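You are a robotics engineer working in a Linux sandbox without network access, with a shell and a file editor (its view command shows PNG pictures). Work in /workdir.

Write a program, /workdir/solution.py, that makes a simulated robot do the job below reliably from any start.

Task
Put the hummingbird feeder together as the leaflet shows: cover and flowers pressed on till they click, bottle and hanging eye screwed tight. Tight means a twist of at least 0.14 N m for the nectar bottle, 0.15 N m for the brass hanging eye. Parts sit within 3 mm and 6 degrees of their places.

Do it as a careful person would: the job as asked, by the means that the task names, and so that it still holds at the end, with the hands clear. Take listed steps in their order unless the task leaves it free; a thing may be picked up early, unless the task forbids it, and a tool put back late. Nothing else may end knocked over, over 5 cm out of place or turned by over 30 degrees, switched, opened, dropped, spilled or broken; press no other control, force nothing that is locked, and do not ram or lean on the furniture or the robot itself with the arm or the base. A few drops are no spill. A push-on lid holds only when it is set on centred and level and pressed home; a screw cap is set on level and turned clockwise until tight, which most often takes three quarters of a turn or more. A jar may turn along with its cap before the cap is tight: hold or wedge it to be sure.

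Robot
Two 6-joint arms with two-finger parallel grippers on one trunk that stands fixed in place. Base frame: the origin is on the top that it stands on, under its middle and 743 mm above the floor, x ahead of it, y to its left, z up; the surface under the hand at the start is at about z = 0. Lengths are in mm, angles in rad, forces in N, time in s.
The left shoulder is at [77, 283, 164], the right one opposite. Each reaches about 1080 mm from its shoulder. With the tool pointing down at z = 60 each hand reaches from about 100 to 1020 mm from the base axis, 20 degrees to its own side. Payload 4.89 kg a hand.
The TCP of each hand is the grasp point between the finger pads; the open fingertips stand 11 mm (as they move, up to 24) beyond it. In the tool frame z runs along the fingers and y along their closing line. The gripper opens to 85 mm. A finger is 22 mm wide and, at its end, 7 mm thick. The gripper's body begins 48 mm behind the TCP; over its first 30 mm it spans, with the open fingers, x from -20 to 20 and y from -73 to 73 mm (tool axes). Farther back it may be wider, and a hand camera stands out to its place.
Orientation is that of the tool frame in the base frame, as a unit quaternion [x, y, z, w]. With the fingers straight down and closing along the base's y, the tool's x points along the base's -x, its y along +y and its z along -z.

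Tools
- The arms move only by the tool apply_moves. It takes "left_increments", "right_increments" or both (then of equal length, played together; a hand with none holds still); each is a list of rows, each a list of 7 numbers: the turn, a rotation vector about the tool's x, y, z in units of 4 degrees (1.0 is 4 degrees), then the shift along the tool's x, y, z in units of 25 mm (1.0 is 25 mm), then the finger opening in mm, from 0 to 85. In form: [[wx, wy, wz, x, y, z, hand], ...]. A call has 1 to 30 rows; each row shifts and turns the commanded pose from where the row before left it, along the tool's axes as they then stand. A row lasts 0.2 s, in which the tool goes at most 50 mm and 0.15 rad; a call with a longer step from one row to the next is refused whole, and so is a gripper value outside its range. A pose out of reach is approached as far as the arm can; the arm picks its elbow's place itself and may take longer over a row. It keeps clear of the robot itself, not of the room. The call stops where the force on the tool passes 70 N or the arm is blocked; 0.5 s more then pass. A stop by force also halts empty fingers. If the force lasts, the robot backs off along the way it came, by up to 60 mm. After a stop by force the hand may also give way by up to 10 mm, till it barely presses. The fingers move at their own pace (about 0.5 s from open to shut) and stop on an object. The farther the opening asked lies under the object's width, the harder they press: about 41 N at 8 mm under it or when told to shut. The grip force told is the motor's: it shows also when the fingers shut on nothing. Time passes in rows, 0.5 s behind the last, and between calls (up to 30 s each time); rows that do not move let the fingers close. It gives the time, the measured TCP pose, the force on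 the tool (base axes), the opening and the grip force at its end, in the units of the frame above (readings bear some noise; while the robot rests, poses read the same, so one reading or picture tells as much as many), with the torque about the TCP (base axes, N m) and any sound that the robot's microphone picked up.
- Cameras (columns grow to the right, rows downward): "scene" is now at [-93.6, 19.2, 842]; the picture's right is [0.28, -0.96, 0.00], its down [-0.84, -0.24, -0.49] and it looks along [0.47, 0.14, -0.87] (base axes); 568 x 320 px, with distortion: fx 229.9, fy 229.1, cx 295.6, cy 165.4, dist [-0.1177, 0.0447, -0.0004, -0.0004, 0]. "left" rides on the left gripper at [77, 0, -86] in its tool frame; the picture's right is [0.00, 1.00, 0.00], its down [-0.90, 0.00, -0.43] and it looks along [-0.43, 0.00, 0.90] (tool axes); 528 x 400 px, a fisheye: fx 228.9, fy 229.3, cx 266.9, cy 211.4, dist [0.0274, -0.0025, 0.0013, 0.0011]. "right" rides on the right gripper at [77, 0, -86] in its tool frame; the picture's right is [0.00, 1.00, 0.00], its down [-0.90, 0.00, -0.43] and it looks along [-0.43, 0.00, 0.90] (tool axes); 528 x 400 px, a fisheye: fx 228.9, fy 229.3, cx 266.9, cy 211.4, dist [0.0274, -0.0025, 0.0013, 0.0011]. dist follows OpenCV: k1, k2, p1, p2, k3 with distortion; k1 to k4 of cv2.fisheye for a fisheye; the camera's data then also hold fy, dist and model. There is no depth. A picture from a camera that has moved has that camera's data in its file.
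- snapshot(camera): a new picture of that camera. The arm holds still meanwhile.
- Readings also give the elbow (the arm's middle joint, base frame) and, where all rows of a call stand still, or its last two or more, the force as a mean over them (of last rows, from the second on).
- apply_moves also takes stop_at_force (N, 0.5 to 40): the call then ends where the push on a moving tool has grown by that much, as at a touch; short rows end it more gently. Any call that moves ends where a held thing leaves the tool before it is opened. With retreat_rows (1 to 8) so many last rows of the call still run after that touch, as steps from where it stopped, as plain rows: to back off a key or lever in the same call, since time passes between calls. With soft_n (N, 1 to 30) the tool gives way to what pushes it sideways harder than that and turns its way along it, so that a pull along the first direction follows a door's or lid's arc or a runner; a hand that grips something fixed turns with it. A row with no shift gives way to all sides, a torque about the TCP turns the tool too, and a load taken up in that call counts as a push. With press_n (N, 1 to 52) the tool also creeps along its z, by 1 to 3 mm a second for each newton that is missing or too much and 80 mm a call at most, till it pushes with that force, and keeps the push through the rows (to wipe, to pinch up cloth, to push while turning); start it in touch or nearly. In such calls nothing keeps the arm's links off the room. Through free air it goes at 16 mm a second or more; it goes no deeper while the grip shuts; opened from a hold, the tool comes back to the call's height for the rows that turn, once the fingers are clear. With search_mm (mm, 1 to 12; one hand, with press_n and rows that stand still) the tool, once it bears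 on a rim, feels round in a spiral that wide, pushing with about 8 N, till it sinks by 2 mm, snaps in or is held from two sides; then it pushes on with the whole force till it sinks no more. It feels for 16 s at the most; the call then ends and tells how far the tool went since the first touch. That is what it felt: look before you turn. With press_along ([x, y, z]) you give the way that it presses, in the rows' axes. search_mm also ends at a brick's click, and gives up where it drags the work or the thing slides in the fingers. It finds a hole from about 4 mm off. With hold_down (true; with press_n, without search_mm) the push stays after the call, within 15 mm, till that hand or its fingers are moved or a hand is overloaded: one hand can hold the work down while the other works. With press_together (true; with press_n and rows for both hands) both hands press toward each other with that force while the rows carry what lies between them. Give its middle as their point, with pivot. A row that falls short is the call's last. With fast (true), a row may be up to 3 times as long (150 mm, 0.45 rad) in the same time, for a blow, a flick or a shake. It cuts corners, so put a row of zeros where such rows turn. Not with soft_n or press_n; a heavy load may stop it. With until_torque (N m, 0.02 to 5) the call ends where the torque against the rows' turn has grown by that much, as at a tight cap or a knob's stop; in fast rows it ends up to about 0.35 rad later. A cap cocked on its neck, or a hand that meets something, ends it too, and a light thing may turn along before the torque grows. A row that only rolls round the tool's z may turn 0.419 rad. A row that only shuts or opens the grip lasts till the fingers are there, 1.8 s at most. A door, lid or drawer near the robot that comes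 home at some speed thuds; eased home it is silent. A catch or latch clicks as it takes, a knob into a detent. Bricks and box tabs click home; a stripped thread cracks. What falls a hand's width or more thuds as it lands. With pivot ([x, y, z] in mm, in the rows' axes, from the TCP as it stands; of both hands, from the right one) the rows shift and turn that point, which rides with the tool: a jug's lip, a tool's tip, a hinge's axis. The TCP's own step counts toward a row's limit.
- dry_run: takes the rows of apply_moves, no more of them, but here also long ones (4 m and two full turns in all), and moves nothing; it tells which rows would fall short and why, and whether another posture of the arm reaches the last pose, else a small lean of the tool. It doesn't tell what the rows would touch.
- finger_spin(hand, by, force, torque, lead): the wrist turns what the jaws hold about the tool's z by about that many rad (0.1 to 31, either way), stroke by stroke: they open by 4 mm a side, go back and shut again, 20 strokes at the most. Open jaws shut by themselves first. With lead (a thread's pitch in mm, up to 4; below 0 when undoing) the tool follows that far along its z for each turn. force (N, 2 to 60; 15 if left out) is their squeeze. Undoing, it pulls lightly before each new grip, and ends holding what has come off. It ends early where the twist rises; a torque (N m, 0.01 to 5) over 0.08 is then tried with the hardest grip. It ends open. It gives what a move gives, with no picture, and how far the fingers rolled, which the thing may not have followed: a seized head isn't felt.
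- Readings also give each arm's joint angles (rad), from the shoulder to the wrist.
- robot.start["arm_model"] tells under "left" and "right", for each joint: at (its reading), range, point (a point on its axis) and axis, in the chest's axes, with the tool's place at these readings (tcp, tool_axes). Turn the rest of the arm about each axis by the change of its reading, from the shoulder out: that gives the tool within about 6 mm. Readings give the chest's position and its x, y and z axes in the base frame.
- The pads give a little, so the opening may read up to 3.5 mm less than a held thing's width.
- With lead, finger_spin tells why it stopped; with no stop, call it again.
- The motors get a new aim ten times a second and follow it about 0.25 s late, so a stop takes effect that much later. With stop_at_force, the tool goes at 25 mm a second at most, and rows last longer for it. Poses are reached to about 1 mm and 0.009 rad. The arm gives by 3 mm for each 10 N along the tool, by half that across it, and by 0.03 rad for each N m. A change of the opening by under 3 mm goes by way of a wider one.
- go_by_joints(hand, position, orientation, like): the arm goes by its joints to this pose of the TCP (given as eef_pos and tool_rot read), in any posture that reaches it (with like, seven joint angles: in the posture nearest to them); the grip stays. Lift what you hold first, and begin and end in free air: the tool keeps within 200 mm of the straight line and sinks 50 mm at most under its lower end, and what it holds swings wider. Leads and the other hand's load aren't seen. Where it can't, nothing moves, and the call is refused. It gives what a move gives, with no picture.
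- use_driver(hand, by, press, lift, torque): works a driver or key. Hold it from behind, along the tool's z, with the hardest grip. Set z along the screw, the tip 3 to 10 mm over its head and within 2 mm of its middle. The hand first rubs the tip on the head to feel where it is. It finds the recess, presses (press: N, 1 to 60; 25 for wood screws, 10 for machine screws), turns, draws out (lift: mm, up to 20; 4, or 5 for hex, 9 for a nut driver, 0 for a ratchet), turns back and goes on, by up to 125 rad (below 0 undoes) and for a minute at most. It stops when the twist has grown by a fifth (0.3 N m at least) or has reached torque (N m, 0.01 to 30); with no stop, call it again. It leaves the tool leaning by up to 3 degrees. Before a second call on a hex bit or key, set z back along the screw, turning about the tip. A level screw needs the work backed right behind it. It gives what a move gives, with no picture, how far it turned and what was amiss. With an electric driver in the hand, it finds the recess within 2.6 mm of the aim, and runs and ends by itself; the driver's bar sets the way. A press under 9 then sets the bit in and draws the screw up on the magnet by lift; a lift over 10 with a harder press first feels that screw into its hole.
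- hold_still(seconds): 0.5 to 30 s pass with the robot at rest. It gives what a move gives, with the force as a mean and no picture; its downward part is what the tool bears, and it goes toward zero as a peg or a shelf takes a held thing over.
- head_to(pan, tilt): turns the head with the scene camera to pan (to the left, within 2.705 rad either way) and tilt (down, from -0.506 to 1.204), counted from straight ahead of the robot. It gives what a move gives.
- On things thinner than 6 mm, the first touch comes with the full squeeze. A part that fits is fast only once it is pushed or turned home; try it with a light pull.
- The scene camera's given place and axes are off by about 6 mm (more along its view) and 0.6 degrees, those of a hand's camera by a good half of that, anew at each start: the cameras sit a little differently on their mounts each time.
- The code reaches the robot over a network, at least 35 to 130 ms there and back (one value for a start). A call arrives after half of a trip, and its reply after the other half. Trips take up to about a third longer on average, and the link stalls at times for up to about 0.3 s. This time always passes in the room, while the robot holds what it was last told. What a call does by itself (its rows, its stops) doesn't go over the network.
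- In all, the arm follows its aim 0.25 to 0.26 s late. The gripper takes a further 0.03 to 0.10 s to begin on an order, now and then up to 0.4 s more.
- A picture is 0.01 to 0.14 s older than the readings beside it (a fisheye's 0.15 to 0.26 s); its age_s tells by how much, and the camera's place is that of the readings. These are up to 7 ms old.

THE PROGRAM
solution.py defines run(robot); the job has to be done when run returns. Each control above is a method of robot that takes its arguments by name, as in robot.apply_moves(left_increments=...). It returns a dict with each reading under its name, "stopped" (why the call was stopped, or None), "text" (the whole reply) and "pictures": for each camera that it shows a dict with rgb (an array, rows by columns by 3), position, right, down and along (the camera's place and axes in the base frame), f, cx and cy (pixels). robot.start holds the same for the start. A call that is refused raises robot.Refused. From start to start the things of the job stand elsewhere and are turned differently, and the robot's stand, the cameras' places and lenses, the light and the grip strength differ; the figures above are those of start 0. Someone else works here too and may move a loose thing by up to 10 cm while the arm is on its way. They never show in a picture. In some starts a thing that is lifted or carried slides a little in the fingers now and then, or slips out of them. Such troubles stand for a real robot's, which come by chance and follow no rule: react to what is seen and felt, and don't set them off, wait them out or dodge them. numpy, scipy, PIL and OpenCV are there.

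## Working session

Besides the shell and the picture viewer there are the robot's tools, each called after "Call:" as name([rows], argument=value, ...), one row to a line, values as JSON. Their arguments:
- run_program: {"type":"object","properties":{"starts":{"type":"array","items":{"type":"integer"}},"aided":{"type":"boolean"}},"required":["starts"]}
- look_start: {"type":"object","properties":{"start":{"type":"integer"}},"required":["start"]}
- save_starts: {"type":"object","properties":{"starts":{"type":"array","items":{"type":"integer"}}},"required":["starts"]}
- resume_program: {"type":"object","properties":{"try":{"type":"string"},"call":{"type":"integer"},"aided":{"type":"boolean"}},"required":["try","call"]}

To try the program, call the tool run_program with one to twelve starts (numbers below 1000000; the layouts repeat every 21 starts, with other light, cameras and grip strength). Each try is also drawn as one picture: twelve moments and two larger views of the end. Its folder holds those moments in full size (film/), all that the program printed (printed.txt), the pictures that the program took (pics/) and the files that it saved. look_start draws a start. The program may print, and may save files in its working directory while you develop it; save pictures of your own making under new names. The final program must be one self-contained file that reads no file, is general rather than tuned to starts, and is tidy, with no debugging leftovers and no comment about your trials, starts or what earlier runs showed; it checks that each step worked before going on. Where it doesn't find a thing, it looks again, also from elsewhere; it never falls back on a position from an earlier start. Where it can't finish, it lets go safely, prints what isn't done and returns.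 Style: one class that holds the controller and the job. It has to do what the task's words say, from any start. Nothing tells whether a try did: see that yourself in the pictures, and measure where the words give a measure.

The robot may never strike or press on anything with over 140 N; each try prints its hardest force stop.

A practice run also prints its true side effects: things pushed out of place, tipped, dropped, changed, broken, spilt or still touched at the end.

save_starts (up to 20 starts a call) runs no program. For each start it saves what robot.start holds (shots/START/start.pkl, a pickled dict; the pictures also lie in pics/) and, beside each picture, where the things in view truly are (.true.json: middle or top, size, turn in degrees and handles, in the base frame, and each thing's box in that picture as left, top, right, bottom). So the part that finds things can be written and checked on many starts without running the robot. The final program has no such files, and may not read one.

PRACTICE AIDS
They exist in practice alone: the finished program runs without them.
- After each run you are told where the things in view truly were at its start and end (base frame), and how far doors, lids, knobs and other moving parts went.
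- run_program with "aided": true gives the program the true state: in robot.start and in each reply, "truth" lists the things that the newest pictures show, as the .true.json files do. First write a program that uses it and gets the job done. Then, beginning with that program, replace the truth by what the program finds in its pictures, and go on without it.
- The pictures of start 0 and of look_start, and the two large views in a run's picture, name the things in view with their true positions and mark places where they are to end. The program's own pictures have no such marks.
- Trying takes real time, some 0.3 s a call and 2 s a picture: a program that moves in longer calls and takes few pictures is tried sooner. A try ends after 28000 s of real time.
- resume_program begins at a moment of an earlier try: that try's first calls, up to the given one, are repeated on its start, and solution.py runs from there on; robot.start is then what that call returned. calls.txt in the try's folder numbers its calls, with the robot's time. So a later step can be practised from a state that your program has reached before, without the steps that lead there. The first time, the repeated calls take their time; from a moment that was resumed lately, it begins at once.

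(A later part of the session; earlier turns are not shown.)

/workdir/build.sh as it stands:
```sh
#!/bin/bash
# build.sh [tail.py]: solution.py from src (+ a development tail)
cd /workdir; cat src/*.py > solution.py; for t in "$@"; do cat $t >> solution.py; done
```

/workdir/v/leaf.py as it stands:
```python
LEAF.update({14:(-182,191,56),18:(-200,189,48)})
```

```bash
cd /workdir && cat src/c_camera* src/d_arm* src/e_vision*; ./build.sh; awk 'length>130{print FILENAME": "FNR": "length}' solution.py; wc solution.py; python3 -m pyflakes solution.py 2>&1 | head
```

```text
# ---------------------------------------------------------------- cameras

def nudge(step):
    """The frame of a small shift and turn."""
    return frame(step[:3], turn(step[3:]))


def project(view, points, pose=None):
    """Pixels of points given in the base frame, for the view's own camera pose or another."""
    local = apply(inverse(view["pose"] if pose is None else pose), points)
    k, radius = view["dist"], np.hypot(local[..., 0], local[..., 1]) + 1e-9
    angle = np.arctan2(radius, local[..., 2])
    if view["hand"]:
        scaled = angle * (1 + k[0] * angle ** 2 + k[1] * angle ** 4 + k[2] * angle ** 6 + k[3] * angle ** 8)
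    else:
        flat = np.tan(np.minimum(angle, 1.1))
        scaled = flat * (1 + k[0] * flat ** 2 + k[1] * flat ** 4)
    return local[..., :2] * (scaled / radius)[..., None] * view["focal"] + view["centre"]


def rays(view, pixels):
    """Directions in the base frame along which these pixels look."""
    offset = (np.asarray(pixels, float) - view["centre"]) / view["focal"]
    radius = np.linalg.norm(offset, axis=-1) + 1e-9
    angles = np.linspace(0, 1.7 if view["hand"] else 1.1, 400)
    fan = project(view, np.stack([np.sin(angles), 0 * angles, np.cos(angles)], -1), np.eye(4))
    angle = np.interp(radius, (fan[:, 0] - view["centre"][0]) / view["focal"][0], angles)
    return np.concatenate([offset * (np.sin(angle) / radius)[..., None], np.cos(angle)[..., None]], -1) @ view["pose"][:3, :3].T


def at_height(view, pixels, height):
    direction = rays(view, pixels)
    return view["pose"][:3, 3] + direction * ((height - view["pose"][2, 3]) / np.minimum(direction[..., 2:], -1e-3))


def sample(image, pixels):
    grid = np.asarray(pixels, np.float32).reshape(-1, pixels.shape[-2], 2)
    return cv2.remap(image, grid, None, cv2.INTER_LINEAR).reshape(pixels.shape[:-1] + image.shape[2:])


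def behind_fingers(view, points):
    """Which points the gripper hides from its own camera."""
    hidden = np.zeros(points.shape[:-1], bool)
    if not view["hand"]:
        return hidden
    half, tip = view["opening"] / 2, fingertip(view["opening"])
    boxes = [([-11.5, half + 0.5, tip - 40], [11.5, half + 9, tip + 1]), ([-14, half, tip - 62], [14, half + 14, tip - 33]),
             ([-20, half - 2, -75], [20, half + 28, tip - 55]), ([-20, 0, -110], [20, 60, -54])]
    start = apply(inverse(view["tool"]), view["pose"][:3, 3])
    span = apply(inverse(view["tool"]), points) - start + 1e-9
    for (low, high), side in itertools.product(boxes, ([1, 1, 1], [1, -1, 1])):
        a, b = (np.multiply(low, side) - start) / span, (np.multiply(high, side) - start) / span
        enter, leave = np.minimum(a, b).max(-1), np.maximum(a, b).min(-1)
        hidden |= (enter < leave) & (enter < 1) & (leave > 0)
    return hidden


def make_view(picture, correction, robot, hand=None, tool=None, opening=None):
    """A picture with its camera, the pixels that the fingers leave free, and how far away the robot's balls cover them."""
    axes = Rotation.from_matrix(np.array([picture[key] for key in ("right", "down", "along")], float).T).as_matrix()
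    given = frame(picture["position"], axes)
    view = dict(given=given, pose=given @ correction, rgb=np.asarray(picture["rgb"], np.float32),
                focal=np.array([picture["f"], picture["fy"]]), centre=np.array([picture["cx"], picture["cy"]]),
                dist=picture["dist"], hand=hand, tool=tool, opening=opening)
    rows, columns = view["rgb"].shape[:2]
    camera = view["pose"][:3, 3]
    direction = rays(view, np.stack(np.meshgrid(np.arange(0, columns, 4), np.arange(0, rows, 4)), -1) + 1.5)
    free = ~behind_fingers(view, camera + 1000 * direction) & (direction @ axes[:, 2] > (0.42 if hand else 0.5))
    distance = np.linalg.norm(robot[:, :3] - camera, axis=1)
    covers = direction @ (robot[:, :3] - camera).T > np.sqrt(np.maximum(distance ** 2 - robot[:, 3] ** 2, 0))
    depth = np.where(covers, distance, 5000.0).min(-1)
    ground = camera[:2] - direction[..., :2] * camera[2] / np.minimum(direction[..., 2:], -1e-3)
    view["table"] = free & (depth > 4000) & (abs(ground - [300, 120]) < [240, 400]).all(-1)
    for key, coarse in (("free", free), ("depth", depth)):
        view[key] = cv2.resize(coarse.astype(np.float32), (columns, rows), interpolation=cv2.INTER_NEAREST)
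    return view


def uncovered(view, pixels, distance):
    """How free of the robot these pixels are, for things at this distance."""
    return sample(view["free"], pixels) * (sample(view["depth"], pixels) > distance)

# ---------------------------------------------------------------- arms

SIDE, OTHER = {"left": 1.0, "right": -1.0}, {"left": "right", "right": "left"}
UPPER_ARM, FOREARM, WRIST_OFFSET, WRIST_LINK, TOOL_LENGTH = 425.0, 392.0, 134.0, 100.0, 242.0
ROLL_LIMIT, PARKING_RADIUS, PARKING_HEIGHT, HOVER, SQUEEZE = 2.95, 490.0, 540.0, 75.0, 22.0
SHOULDER_SWEEP = 215.0  # how far the shoulder's housing swings out from the arm's base
CAMERA = frame([77.0, 0.0, -86.2], np.array([[0, 1, 0], [-0.9026, 0, -0.4305], [-0.4305, 0, 0.9026]]).T)
CAMERA_SLANT = 0.445
YAWS = np.arange(24) * np.pi / 12
# Where each hand's camera looks over the table from: x, y and the way it faces.
LOOKOUTS = {"right": [(20, -170, 1.9), (130, -150, 2.0), (430, -200, 0.2), (420, 60, 0.3), (260, 140, 1.0)],
            "left": [(420, 230, -0.2), (420, 560, 0.0)]}
MAST = np.array([[0, 0, -20, 0, 0, 20, 48], [-95, 0, 100, 60, 0, 100, 30], [0, 0, 100, -160, 0, 840, 20]], float)


def fingertip(opening):
    """How far the fingertips stand beyond the TCP at this opening."""
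    return float(np.sqrt(57.5 ** 2 - (opening / 2 - 5.7) ** 2) - 33.0)


def fingertip_over(spot, yaw, lean):
    """Tool pose with the lowest edge of the shut fingertips 9 mm over a spot."""
    axes = fingers_down(yaw, lean)
    return frame(spot + 9 * UP - axes @ [11 * np.sign(lean), 0, fingertip(0)], axes)


def hand_balls(opening):
    """The gripper and its camera as balls (x, y, z, radius) in the tool frame."""
    tip, half = fingertip(opening), opening / 2
    balls = [(0, 0, -68, 22), (0, 0, -100, 40), (80, 0, -97, 20), (55, 0, -112, 15), (-45, 0, -100, 21)]
    for side in (-1, 1):
        balls += [(x, side * (half + 3.5), tip - z, 3.5) for x in (-7.5, 0, 7.5) for z in (3.5, 10)]
        balls += [(x, side * (half + 5), tip - z, 5.5) for x in (-5.5, 5.5) for z in (18, 28)]
        balls += [(0, side * (half + 13), tip - 42, 14), (0, side * (half + 16), tip - 58, 17),
                  (0, side * (38 + half / 3), -68, 22), (0, side * 30, -75, 24)]
    return np.array(balls, float)


def arm_plane(shoulder, side, position, tool_z):
    """Forward and inward directions of the arm's plane and the direction of the last wrist link."""
    reach = position - TOOL_LENGTH * tool_z - shoulder
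    radius = np.maximum(np.hypot(reach[..., 0], reach[..., 1]), WRIST_OFFSET + 1e-3)
    azimuth = np.arctan2(reach[..., 1], reach[..., 0]) + side * np.arcsin(WRIST_OFFSET / radius)
    forward, inward = heading(azimuth), heading(azimuth - side * np.pi / 2)
    return forward, inward, side * np.cross(inward, tool_z)


def roll_of(shoulder, side, poses):
    """Angle of the last joint, counted anticlockwise from above when the fingers point down."""
    tool_x, tool_z = poses[..., :3, 0], poses[..., :3, 2]
    link = unit(arm_plane(shoulder, side, poses[..., :3, 3], tool_z)[2])
    return np.arctan2((np.cross(link, tool_x) * tool_z).sum(-1), -(link * tool_x).sum(-1))


def poses_with_roll(shoulder, side, position, tool_z, roll):
    link = unit(arm_plane(shoulder, side, position, tool_z)[2])
    tool_x = np.cross(tool_z, link) * np.sin(roll)[:, None] - link * np.cos(roll)[:, None]
    poses = np.tile(np.eye(4), (len(roll), 1, 1))
    poses[:, :3] = np.stack([tool_x, np.cross(tool_z, tool_x), tool_z, position], -1)
    return poses


def arm_links(shoulder, side, poses):
    """Elbow-up solution for each pose: the links as capsules (end, end, radius), and if it exists."""
    position, tool_z = poses[:, :3, 3], poses[:, :3, 2]
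    forward, inward, link = arm_plane(shoulder, side, position, tool_z)
    wrist3 = position - TOOL_LENGTH * tool_z
    wrist2 = wrist3 - WRIST_LINK * unit(link)
    wrist1 = wrist2 - (WRIST_OFFSET - 7) * inward
    out, up = ((wrist1 - shoulder) * forward).sum(-1), wrist1[:, 2] - shoulder[2]
    bend = np.arccos(np.clip((out ** 2 + up ** 2 - UPPER_ARM ** 2 - FOREARM ** 2) / (2 * UPPER_ARM * FOREARM), -1, 1))
    pitch = np.arctan2(out, up) - np.arctan2(FOREARM * np.sin(bend), UPPER_ARM + FOREARM * np.cos(bend))
    elbow = shoulder + UPPER_ARM * (np.sin(pitch)[:, None] * forward + np.cos(pitch)[:, None] * UP)
    wrist_angle = pitch + bend + np.arctan2(link[:, 2], (link * forward).sum(-1))
    exists = ((np.linalg.norm((wrist3 - shoulder)[:, :2], axis=1) > WRIST_OFFSET + 25) & (bend > 0.35) & (bend < 2.8)
              & (pitch > -1.3) & (wrist_angle > -0.9) & (wrist_angle < 4.4) & (forward[:, 0] > -0.97)
              & (np.linalg.norm(link, axis=1) > 0.4) & (abs(roll_of(shoulder, side, poses)) < ROLL_LIMIT))
    top = np.broadcast_to(shoulder, position.shape)
    links = [(top - 150 * UP, top + 10 * UP, 68), (top, top + 150 * inward, 64),
             (top + 138 * inward, elbow + 138 * inward, 52), (elbow + 150 * inward, elbow, 62),
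             (elbow + 7 * inward, wrist1, 46), (wrist1 - 15 * inward, wrist2, 44),
             (wrist2 - 20 * unit(link), wrist3, 44), (wrist3 - 10 * tool_z, position - 120 * tool_z, 42)]
    return np.stack([np.column_stack([a, b, np.full(len(a), r)]) for a, b, r in links], 1), exists


def link_balls(links):
    steps = np.linspace(0, 1, 8)[:, None]
    centres = links[..., None, :3] * (1 - steps) + links[..., None, 3:6] * steps
    radii = np.broadcast_to(links[..., None, 6:], centres.shape[:-1] + (1,))
    return np.concatenate([centres, radii], -1).reshape(links.shape[:-2] + (-1, 4))


def placed_balls(poses, balls):
    centres = np.einsum("nij,kj->nki", poses[:, :3, :3], balls[:, :3]) + poses[:, None, :3, 3]
    return np.concatenate([centres, np.broadcast_to(balls[:, 3:], centres.shape[:2] + (1,))], -1)


def capsule_room(balls, capsules):
    """Least room between the balls (n, k, 4) and the capsules ((n,) m, 7), for each n."""
    start, span = capsules[..., None, :, :3], capsules[..., None, :, 3:6] - capsules[..., None, :, :3]
    offset = balls[:, :, None, :3] - start
    along = np.clip((offset * span).sum(-1) / ((span * span).sum(-1) + 1e-9), 0, 1)
    room = np.linalg.norm(offset - along[..., None] * span, axis=-1) - capsules[..., None, :, 6] - balls[:, :, 3:]
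    return room.min((1, 2))



def straight(start, end, step=20.0, swing=0.12):
    """Poses along the straight way between two frames, the first left out."""
    shift, rotation = end[:3, 3] - start[:3, 3], turn_vector(end[:3, :3] @ start[:3, :3].T)
    count = int(max(np.linalg.norm(shift) / step, np.linalg.norm(rotation) / swing)) + 1
    return np.array([frame(start[:3, 3] + shift * part, turn(rotation * part) @ start[:3, :3])
                     for part in np.arange(1, count + 1) / count])


def swept(shoulder, side, corners, step):
    """Poses along legs that are even in radius, bearing, height, roll and lean, eased at each corner."""
    def poses_at(rows):
        position = shoulder * [1, 1, 0] + rows[:, :1] * heading(rows[:, 1]) + rows[:, 2:3] * UP
        return poses_with_roll(shoulder, side, position, unit(rows[:, 4:]), rows[:, 3])

    legs = [corners[:1]]
    for a, b in zip(corners[:-1], corners[1:]):
        trial = poses_at(np.linspace(a, b, 9))
        shifts = np.linalg.norm(np.diff(trial[:, :3, 3], axis=0), axis=1)
        swings = Rotation.from_matrix(trial[1:, :3, :3] @ trial[:-1, :3, :3].transpose(0, 2, 1)).magnitude()
        length = 8 * max(shifts.max() / step, swings.max() / 0.125)
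        if length > 0.01:
            pace = np.array([0.3, 0.6] + [1.0] * int(max(np.ceil(length - 1.8), 0)) + [0.6, 0.3, 0.0])
            legs.append(a + np.cumsum(pace)[:, None] / pace.sum() * (b - a))
    return poses_at(np.vstack(legs))


def routes(shoulder, side, start, goal, step):
    """Ways between two poses, the shortest first: direct, over a height, drawn in or out, and by corners picked at random."""
    ends = []
    for pose in (start, goal):
        reach = pose[:3, 3] - shoulder
        ends.append([np.hypot(*reach[:2]), np.arctan2(reach[1], reach[0]), pose[2, 3], roll_of(shoulder, side, pose),
                     *pose[:3, 2]])
    a, b = np.array(ends)
    yield swept(shoulder, side, np.array([a, b]), step)
    top = max(a[2], b[2])
    for radius, height in itertools.product((None, a[0], b[0], 300, 480, 600), top + np.array([0, 40, 90, 160, 260, 360])):
        corners = np.array([a, a, a, b, b, b])
        corners[1:5, 2] = height
        if radius:
            corners[2:4, 0] = radius
        yield swept(shoulder, side, corners, step)
    random = np.random.default_rng(0)
    for _ in range(160):
        corners = np.array([a, a, a, b, b, b])
        corners[1:5, :4] += random.normal(size=(4, 4)) * np.outer([1, 2, 2, 1], [25, 0.08, 15, 0.3]) + [0, 0, 25, 0]
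        corners[2:4, 0] = random.uniform(220, 600)
        corners[2:4, 2] = random.uniform(min(a[2], b[2]), top + 300)
        yield swept(shoulder, side, corners, step)


def passable(poses, room_at):
    """Whether a way is clear, or at least no tighter than its ends are. Tries a few of its poses first."""
    for some in (np.concatenate([poses[:-1:5], poses[-1:]]), poses):
        room = room_at(some)
        from_ends = np.linalg.norm(some[:, None, :3, 3] - some[[0, -1], :3, 3], axis=-1)
        if (room < np.minimum(room[[0, -1]] - 1.5 + 0.1 * from_ends, 0).min(1)).any():
            return False
    return True


def view_poses(target, distance, slant):
    """Tool poses all round a point, with the hand's camera aimed at it, slant from straight down."""
    all_axes = [fingers_down(yaw, slant - CAMERA_SLANT) for yaw in YAWS]
    return np.array([frame(target - axes @ (distance * CAMERA[:3, 2] + CAMERA[:3, 3]), axes) for axes in all_axes])


# ---------------------------------------------------------------- finding things by colour

# Hue from, hue to (degrees), least and most saturation, with the table taken as white.
COLOURS = {"red": (-16, 11, 0.42, 2), "copper": (11, 25, 0.42, 2), "wood": (21, 35, 0.45, 2), "yellow": (35, 62, 0.4, 2),
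           "brass": (34, 62, 0.36, 2), "green": (85, 190, 0.16, 2), "pink": (-70, 9, 0.14, 0.68), "ink": (-20, 30, 0.3, 2)}
# Spots (across, up) on the leaflet's face: the green dish, the big round roof, other drawings; blank paper.
SPOTS = [(-155, 185), (103, 40), (-52, 198), (52, 183), (-153, 128), (-52, 118), (-100, 52), (-100, 25), (-52, 91)]
BLANKS = [(155, 120), (0, 40), (-165, 40), (48, 35), (160, 40), (-103, 122), (0, 120), (105, 110), (112, 195), (-50, 45)]
SIGHT_STEPS = np.concatenate([np.geomspace(2, 60, 16), np.arange(75, 300, 15), np.arange(300, 800, 40)])


def develop(view):
    """Adds hue, saturation and value against the table's white, brightness against the table nearby, and edge tones."""
    pixels = view["rgb"][::4, ::4][view["table"]] + 1.0
    plain = pixels[np.log(pixels).std(1) < 0.2]
    plain = plain[plain.mean(1) > 0.6 * np.percentile(plain.mean(1), 80)] if len(plain) > 50 else np.full((1, 3), 160.0)
    balanced = cv2.GaussianBlur(view["rgb"], (0, 0), 0.6) / np.median(plain, 0).astype(np.float32)
    _, saturation, value = view["hsv"] = cv2.split(cv2.cvtColor(balanced, cv2.COLOR_RGB2HSV))
    grey = (saturation < 0.3) * view["free"] + 1e-4
    nearby = cv2.GaussianBlur(value * grey, (0, 0), 7) / cv2.GaussianBlur(grey, (0, 0), 7)
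    view["bright"] = np.clip((value / (nearby + 1e-3) - 0.7) / 0.25, 0, 1)
    view["tones"] = balanced @ np.array([[0.17, 0.17, 0.17], [1, -1, 0], [0.5, 0.5, -1]], np.float32).T
    return view


def evidence(view, colour):
    """How much each pixel looks like this colour, from 0 to 1."""
    if colour not in view:
        (hue, saturation, value), (first, last, least, most) = view["hsv"], COLOURS[colour]
        inside = (last - first) / 2 - abs(wrap(hue - (first + last) / 2, 360))
        steps = [inside / 6, (saturation - least) / (0.6 * least), (most - saturation) / 0.15, (value - 0.14) / 0.08]
        shade = {"yellow": 0.7 + 0.3 * view["bright"], "brass": 1 - 0.45 * view["bright"]}.get(colour, 1)
        view[colour] = (np.clip(np.min(steps, axis=0) + 0.5, 0, 1) * shade * view["free"]).astype(np.float32)
    return view[colour]


def hidden(points, camera, things, slack=-0.7):
    """Which points lie behind one of these things, as seen from the camera."""
    span = camera - points
    reach = np.minimum(SIGHT_STEPS / np.linalg.norm(span, axis=-1, keepdims=True), 0.9)
    ray = points[..., None, :] + reach[..., None] * span[..., None, :]
    blocked = np.zeros(points.shape[:-1], bool)
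    for thing in things:
        local = apply(inverse(thing.pose), ray)
        blocked |= (distance_to(thing.kind, local, False) < slack).any(-1)
        if thing.kind == "roof":
            low, high = local[..., 0, :], apply(inverse(thing.pose), camera)
            crossing = low + (high - low) * (low[..., 2:] / (low[..., 2:] - high[2] + 1e-9))
            blocked |= (low[..., 2] < -1) & (high[2] > 0) & (np.linalg.norm(crossing, axis=-1) < 73)
    return blocked


def in_sight(view, points, things=()):
    camera, pixels = view["pose"][:3, 3], project(view, points)
    framed = ((pixels > 3) & (pixels < np.array(view["free"].shape[::-1]) - 4)).all(-1)
    framed &= unit(points - camera) @ view["pose"][:3, 2] > (0.43 if view["hand"] else 0.5)
    framed &= sample(view["depth"], pixels) > np.linalg.norm(points - camera, axis=-1)
    return framed & ~behind_fingers(view, points) & ~hidden(points, camera, things)


def window(view, kind, pose):
    """The colours round a thing's place in a picture, enlarged or shrunk to a handy size."""
    middle, radius = middle_of(kind, pose), extent(kind)[1]
    if tilt_of(pose) > 0.3:
        middle = patch_of(kind, pose)
    distance = np.linalg.norm(middle - view["pose"][:3, 3])
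    zoom = 20 / (view["focal"][0] * radius / distance)
    corner = project(view, middle) - 40 / zoom
    pixels = np.stack(np.meshgrid(np.arange(80), np.arange(80)), -1) / zoom + corner
    free = uncovered(view, pixels, distance)
    colours = {colour: free * sample(evidence(view, colour), pixels) for colour in dict(solids(kind))}
    return dict(view=view, corner=corner, zoom=zoom, colours=colours, any=np.max(list(colours.values()), axis=0),
                free=free, weight=min(1.0, 12 * radius / distance))


def likeness(windows, kind, pose, doubt=0.0):
    """Overlap of a thing's outline with its colours, averaged over the views in which it shows."""
    total, weights, clouds = 0.0, doubt + 1e-6, solids(kind)
    points = apply(pose, np.vstack([cloud for _, cloud in clouds]))
    for part in windows:
        pixels = np.round((project(part["view"], points) - part["corner"]) * part["zoom"] * 16).astype(np.int32)
        mask, first, colours = np.zeros((80, 80), np.uint8), 0, list(part["colours"])
        for colour, cloud in clouds:
            cv2.fillConvexPoly(mask, cv2.convexHull(pixels[first:first + len(cloud)]), 1 + colours.index(colour), shift=4)
            first += len(cloud)
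        around = (cv2.dilate(mask, np.ones((9, 9), np.uint8)) > 0) & (mask == 0)
        area = part["free"][mask > 0].sum()
        inside = sum(part["colours"][colour][mask == 1 + number].sum() for number, colour in enumerate(colours))
        weight = part["weight"] * area / max(np.count_nonzero(mask), 1)
        total += weight * (inside / (area + 1e-6) - part["any"][around].sum() / (part["free"][around].sum() + 1))
        weights += weight
    return total / weights


def climb(score, start, steps, halvings=3):
    """Pattern search for a peak of the score. Gives its height and its place."""
    place, steps = np.array(start, float), np.diag(steps)
    best = score(place)
    for _ in range(halvings + 1):
        for _ in range(6):
            before = best
            for step in steps:
                for trial in (place + step, place - step):
                    value = score(trial)
                    if value > best:
                        best, place = value, trial
                        break
            if best == before:
                break
        steps = steps / 2
    return best, place


def blobs(view, colour, height, smallest, largest):
    """Places at this height of the patches of a colour whose thickness is right, as radii in mm."""
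    depth = cv2.GaussianBlur(cv2.distanceTransform((evidence(view, colour) > 0.3).astype(np.uint8), cv2.DIST_L2, 3), (0, 0), 0.8)
    rows, columns = np.nonzero((depth >= cv2.dilate(depth, np.ones((7, 7), np.uint8))) & (depth > 0.55))
    points = at_height(view, np.column_stack([columns, rows]), height)
    radius = depth[rows, columns] * np.linalg.norm(points - view["pose"][:3, 3], axis=1) / view["focal"][0]
    return points[(radius > smallest) & (radius < largest) & (np.hypot(points[:, 0] - 200, points[:, 1] - 100) < 720)]


def blob_of(kind, tilt):
    return SHAPES[kind].get("lying_blob" if tilt > 0.3 else "blob", SHAPES[kind]["blob"])


def patch_of(kind, pose):
    """The middle of the coloured patch that a thing is found by."""
    return apply(pose, blob_of(kind, tilt_of(pose))[1] * UP)


def resting(kind, place, tilt, bearing, floor=0.0):
    """Pose of a thing that rests on the floor with its patch over this place and its axis tipped towards a bearing."""
    axes = turn(UP * bearing) @ turn([0, tilt, 0]) @ turn(UP * np.pi / 2)
    lowest = min((cloud @ axes[2]).min() for _, cloud in solids(kind))
    return frame([*(place[:2] - axes[:2, 2] * blob_of(kind, tilt)[1]), floor - lowest], axes)


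def candidates(kind, views, things, tilt=0.0, floor=0.0, wanted=lambda place: True):
    """Wanted places where the views agree on a thing of this kind at this tilt, the likeliest first, as (score, pose)."""
    colour, _, radius = blob_of(kind, tilt)
    height, seeds = patch_of(kind, resting(kind, UP, tilt, 0.0, floor))[2], []
    for seed in np.vstack([blobs(view, colour, height, 0.25 * radius, 1.7 * radius) for view in views]):
        if all(np.linalg.norm(seed - other) > 0.6 * radius for other in seeds) and wanted(seed):
            seeds.append(seed)
    sideways = 0 < tilt < 3
    bearings = np.arange(16 if sideways else 8 if kind in ("block", "eye") else 1) * np.pi / 8
    sights = np.array([in_sight(view, np.reshape(seeds, (-1, 3)), things) for view in views]).T if seeds else []
    starts = []
    for seed, sight in zip(seeds, sights):
        windows = [window(view, kind, resting(kind, seed, tilt, 0.0, floor)) for view, shows in zip(views, sight) if shows]
        doubt = 0.5 * np.mean([part["weight"] for part in windows] or [1]) * (len(views) > 2)
        scores = [likeness(windows, kind, resting(kind, seed, tilt, bearing, floor), doubt) for bearing in bearings]
        starts += [(scores[k], windows, doubt, [*seed[:2], bearings[k]]) for k in np.argsort(scores)[::-1][:1 + 3 * sideways]]
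    found, free = [], 2 + (len(bearings) > 1)
    for _, windows, doubt, start in sorted(starts, key=lambda start: -start[0])[:4 if radius > 30 else 10]:
        def pose_at(place):
            return resting(kind, place, tilt, [*place, 0.0][2], floor)
        score, place = climb(lambda place: likeness(windows, kind, pose_at(place), doubt), start[:free],
                             [0.3 * radius, 0.3 * radius, 0.3][:free])
        found.append((score, pose_at(place)))
    kept = []
    for score, pose in sorted(found, key=lambda entry: -entry[0]):
        if all(np.linalg.norm(patch_of(kind, pose) - patch_of(kind, other)) > 1.5 * radius for _, other in kept):
            kept.append((score, pose))
    return kept


def find_leaflet(views, in_front):
    """The share of the leaflet's drawings that agrees with the views, and its pose, which leaves these points in front."""
    flat = np.array(SPOTS + BLANKS, float)
    face = np.column_stack([flat[:, 0], LEAFLET_SLOPE * flat[:, 1] - LEAFLET[1], flat[:, 1]])
    maps = [{colour: cv2.GaussianBlur(evidence(view, colour), (0, 0), 1.5) for colour in ("ink", "green")} for view in views]

    def score(places):
        places = np.reshape(places, (-1, 3))
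        across, back = heading(places[:, 2])[:, None], heading(places[:, 2] + np.pi / 2)[:, None]
        points = (places * [1, 1, 0])[:, None] + face[:, :1] * across + face[:, 1:2] * back + face[:, 2:] * UP
        total, seen = np.zeros((2,) + points.shape[:2])
        for view, colours in zip(views, maps):
            pixels = project(view, points)
            facing = unit(view["pose"][:3, 3] - points[:, 1]) * (LEAFLET_SLOPE * UP - back[:, 0])
            shows = uncovered(view, pixels, np.linalg.norm(points - view["pose"][:3, 3], axis=-1))
            shows *= facing.sum(1, keepdims=True) > 0.25
            value = sample(colours["ink"], pixels)
            value[:, 0] = sample(colours["green"], pixels[:, :1])[:, 0]
            total, seen = total + shows * value, seen + shows
        share = total / (seen + 0.3)
        behind = (((in_front - places[:, None]) * back).sum(-1) > -40).any(1)
        return share[:, :len(SPOTS)].mean(1) - 1.5 * share[:, len(SPOTS):].mean(1) - behind

    disc = face[1]
    anchors = np.vstack([blobs(view, "ink", disc[2], 10, 40) for view in views] + [np.zeros((1, 3))])
    yaws = np.arange(72) * np.pi / 36
    offsets = disc[0] * heading(yaws) + disc[1] * heading(yaws + np.pi / 2)
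    places = ((anchors[:, None] - offsets) * [1, 1, 0] + yaws[:, None] * UP).reshape(-1, 3)
    best, place = max((climb(lambda place: score(place)[0], start, [6, 6, 0.04], 2)
                       for start in places[np.argsort(-score(places))[:3]]), key=lambda entry: entry[0])
    return best, frame([*place[:2], 0], turn(UP * place[2]))
solution.py: 109: 133
solution.py: 767: 133
solution.py: 932: 134
solution.py: 1027: 135
solution.py: 1158: 133
solution.py: 1226: 134
solution.py: 1230: 133
solution.py: 1234: 147
solution.py: 1421: 133
solution.py: 1422: 131
solution.py: 1526: 131
solution.py: 1688: 132
  1830  12635 103718 solution.py
python3.13: No module named pyflakes
```

```bash
cd /workdir && export OMP_NUM_THREADS=1; cat fake.py | head -80; timeout 300 python3 fake.py 0 5 2>&1 | tail
```

```text
# kinematic stand-in: planning only.  fake.py starts...
exec(open('/workdir/dev.py').read())
import traceback
LEAF={5:(621,471,-92),13:(630,440,-92),14:(-140,170,45),15:(-199,92,54),18:(-150,120,45)}
exec(open('/workdir/v/leaf.py').read()) if os.path.exists('/workdir/v/leaf.py') else 0
def layout(s):
    th={}
    for ss in (s%21,s%21+21):
      for f in glob.glob(f'/workdir/shots/{ss}/pics/*.true.json'):
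        for t in json.load(open(f))['things']: th[(t['name'],tuple(np.round(np.array(t['centre'][:2])/12)))]=t
    out=[]
    for t in truth_things(th.values()):
        if t['tilt']>10:
            tl=min(SHAPES[t['kind']]['tipped'],key=lambda a:abs(a-np.radians(t['tilt'])));t['pose']=resting(t['kind'],t['centre'],tl,yaw_of(t['pose'])+1.7)
        if all(gap(p,t['pose'])>9 or k!=t['kind'] for k,p in out):out.append((t['kind'],t['pose']))
    if s%21==4 and 'block' not in dict(out):out.append(('block',frame([205,-165,0],turn(UP*-np.pi/2))))
    if 'leaflet' not in dict(out):x,y,a=LEAF[s%21];out.append(('leaflet',frame([x,y,0],turn(UP*np.radians(a)))))
    return out
class R:
    class Refused(Exception):pass
    def dry_run(self,**k):return {'text':'ok'}
class Fake(FeederJob):
    def __init__(self,s):
        r=R();r.start=pickle.load(open(f'/workdir/shots/{s%21}/start.pkl','rb'));super().__init__(r)
        self.T={h:FeederJob.tool(self,h) for h in HANDS};self.W=dict.fromkeys(HANDS,85.);self.L=layout(s);self.t=0;self.out=[];self.reading={'stopped':None};self.minroom=99;self.rng=np.random.default_rng(s);self.intrude=s>=42
    def tool(self,h):return self.T[h]
    def width(self,h):return self.W[h]
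    def call(self,c,**k):self.t+=1
    def play(self,h,poses,**o):
        self.T[h]=poses[-1];self.t+=.2*len(poses)+.6*(1+len(poses)//30);return False
    def fingers(self,h,*o):self.W[h]=self.command[h]=o[-1];self.t+=1
    def shut(self,h,w):self.W[h]=w;self.command[h]=0;self.t+=2
    def look(self,c):return dict(hand=c if c!='scene' else None,tool=self.T.get(c),given=np.eye(4))
    def identify(self,views,tipped):
        if not self.things:
            for k,p in self.L:self.add(k,p)
    def shows(self,*a):return 1
    def refine(self,*a):return 1
    def recognise(self,*a):return True
    def fit_feeder(self,v):return True
    def fit_held(self,v):return True
    def calibrate(self,hand):
        if hand in self.calibrated:return
        side,height=np.sign(self.roll(hand)) or 1.0,min(self.feeder_top()/2,60)
        for distance, slant, roll in ((200, 0.45, 2.4), (270, 0.75, 0.8), (200, 0.45, -0.8), (230, 0.6, -2.4)):self.view_feeder(hand,height,distance+2*(height-15),slant,side*roll)
        self.calibrated.add(hand)
    def grip(self,part,hand,grasp,*a):
        super().grip(part,hand,grasp,*a);l=np.degrees(np.pi-tilt_of(grasp));self.out.append(part.kind[:2]+hand[0].upper()+(f'{l:.0f}' if l>1 else ''))
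    def lower(self,pose,force,step):
        return super().lower(shifted(pose,12*UP),force,step)
    def put_down(self):
        p=self.held;super().put_down();tl=tilt_of(p.pose)
        if tl>.3:p.pose=resting(p.kind,patch_of(p.kind,p.pose),min(SHAPES[p.kind]['tipped'],key=lambda a:abs(a-tl)),np.arctan2(p.pose[1,2],p.pose[0,2]))
        else:self.out.append(f'h{p.pose[2,3]:.0f}');p.pose[2,3]=0
        self.out.append(f'>({p.pose[0,3]:.0f},{p.pose[1,3]:.0f})')
    def feel_in(self,part,seat):self.T[part.hand]=seat@inverse(part.in_hand);self.carried();self.t+=12;return True
    def press(self,part):self.sounds+=['snap']*(part.kind in SNAPS)
    def screw(self,part):
        h=part.hand;rolls=np.linspace(-2.8,2.8,12);height,depth,width=TWIST_GRIPS[part.kind]
        pos=part.pose[:3,3]+(height-depth+fingertip(width))*UP
        P=poses_with_roll(self.shoulder[h],SIDE[h],np.tile(pos,(12,1)),np.tile(-UP,(12,1)),rolls)
        part.in_hand=inverse(P[0])@part.pose;self.T[h]=P[0]
        r=min(self.room_for_arm(h,P,hand_balls(42)).min(),self.room_from_other(h,P,self.T[OTHER[h]]).min())
        if r<0:self.out.append(f'!SCREWROOM{r:.0f}')
        self.t+=50 if part.kind=='bottle' else 100;return True
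    def inspect(self,part):
        self.feeder.append(part);part.pose=min(self.seats(part.kind),key=lambda q:gap(q,part.pose)) if part.kind=='cover' else part.pose
        self.view_feeder(part.hand,middle_of(part.kind,part.pose)[2],170+extent(part.kind)[1],0.8,self.roll(part.hand)/2);return True
    def poke(self,hand,spots):
        self.pk=None;super().poke(hand,spots);self.out.append(f'P{hand[0]}{len(spots)}:{self.pk}')
    def move(self,hand,pose,step=20.,**o):
        if step==.6:self.pk=round(np.degrees(np.pi-tilt_of(pose)));self.need-=1;self.sounds+=['snap']*(self.need<=0)
        return super().move(hand,pose,step,**o)
    def mend(self,anyway=False):
        if os.environ.get('POP') and self.feeder[-1].kind in('eye',):self.sounds.append('pop');self.need=int(os.environ['POP'])
        super().mend(anyway)
    def mount(self,kind):
        if os.environ.get('LIE')==kind and not getattr(self,'lied',0):
            self.lied=1;t=self.loose(kind)[0]
            for _ in range(300):
  File "/workdir/v/all.py", line 1593, in lined_up
    spin_into_place([self.look(part.hand)], [trial])
    ~~~~~~~~~~~~~~~^^^^^^^^^^^^^^^^^^^^^^^^^^^^^^^^^
  File "/workdir/v/all.py", line 764, in spin_into_place
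    pixels = project(view, points)
  File "/workdir/v/all.py", line 241, in project
    local = apply(inverse(view["pose"] if pose is None else pose), points)
                          ~~~~^^^^^^^^
KeyError: 'pose'
```

```bash
cd /workdir && sed -i 's/^    def fit_held(self,v):return True/    def fit_held(self,v):return True\n    def lined_up(self,p):return True/' fake.py && awk 'length>128{print FNR": "$0}' solution.py
```

```text
109: # lines: other edges; tubes: (points, tangents, radius); bulk: the profile to keep clear of; tipped: tilts at which it can also rest.
603:     depth = cv2.GaussianBlur(cv2.distanceTransform((evidence(view, colour) > 0.3).astype(np.uint8), cv2.DIST_L2, 3), (0, 0), 0.8)
767:         clarity += (np.minimum(change, 0.2) * sample(view["free"], pixels + normals) * sample(view["free"], pixels - normals)).sum(1)
932:         return next((poses[1:] for poses in ways if passable(poses, lambda some: self.room_from_other(hand, some, other_pose))), None)
1027:                    and (other.kind != kind or gap(frame(patch), frame(patch_of(kind, other.pose))) > 1.5 * radius) for other in others)
1061:                 if hand not in self.calibrated and (hand == "right" or self.missing()) and self.attempt(1, self.calibrate, hand):
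1157:         groups += [([thing], frame(thing.pose[:3, 3]), [5, 5, 0, 0, 0, 0]) for thing in self.loose("cover") + self.loose("roof")]
1158:         if fit_edges(views, groups, self.things, [4, 4, 4, 0.007, 0.007, 0.007], (9, 7, 5, 3, 2, 1.5, 1.5)) < 0.35 or len(views) < 3:
1206:                 effort = 0.5 * abs(roll - self.roll(hand)) + 0.5 * abs(roll) + 3 * hands.index(hand) - 0.1 * np.minimum(room, 12)
1226:         hand = choice[0] if choice else min(HANDS, key=lambda hand: abs(np.linalg.norm(part.pose[:3, 3] - self.shoulder[hand]) - 550))
1230:         for distance, slant, aside, reach in ((165 + size, 0.8, 0, 130), (300 + size, 0.5, 0.9, 170), (380 + size, 0.45, -1.5, 400)):
1234:                     views += self.look_at(hand, middle_of(part.kind, part.pose), 165 + size, 0.5, self.roll(hand) - 1.6 * np.sign(self.roll(hand)))
1421:             raised = shifted(self.tool(part.hand), (12 + self.floor_at(part.pose[:3, 3]) + ROD_SLIDE * (part.kind == "bottle")) * UP)
1422:             self.play(part.hand, [*straight(self.tool(part.hand), raised, 6.0), *straight(raised, raised @ frame(-55 * UP), 12.0)])
1429:         """Brings the shut fingers to the handiest of these poses, each 9 mm over a spot to press on. Gives that pose or None."""
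1526:             rise = max(clear + ROD_SLIDE * (part.kind == "bottle"), self.feeder_top() + 0.9 * aside - tools[0, 2, 3]) + 50 * number
1529:             cost = abs(self.roll(hand, tools) - (2.6 if part.kind in PITCH else self.roll(hand) / 2)) - 0.5 * np.minimum(room, 6)
1589:         """Checks that the cover has not rolled in the fingers, so that its holes lie between the spokes. Else lifts it clear."""
1628:         """Pushes on the held part, yielding sideways, and turns it a little by the wrist alone. Gives the torque against that."""
1688:         pose = self.reach_over(hand, np.array([fingertip_over(spot, bearing + aside, lean) for spot, bearing in zip(spots, bearings)
1717:         part.pose = frame(min(self.seats(part.kind), key=lambda seat: gap(seat, part.pose))[:3, 3], turn(UP * yaw_of(part.pose)))
```

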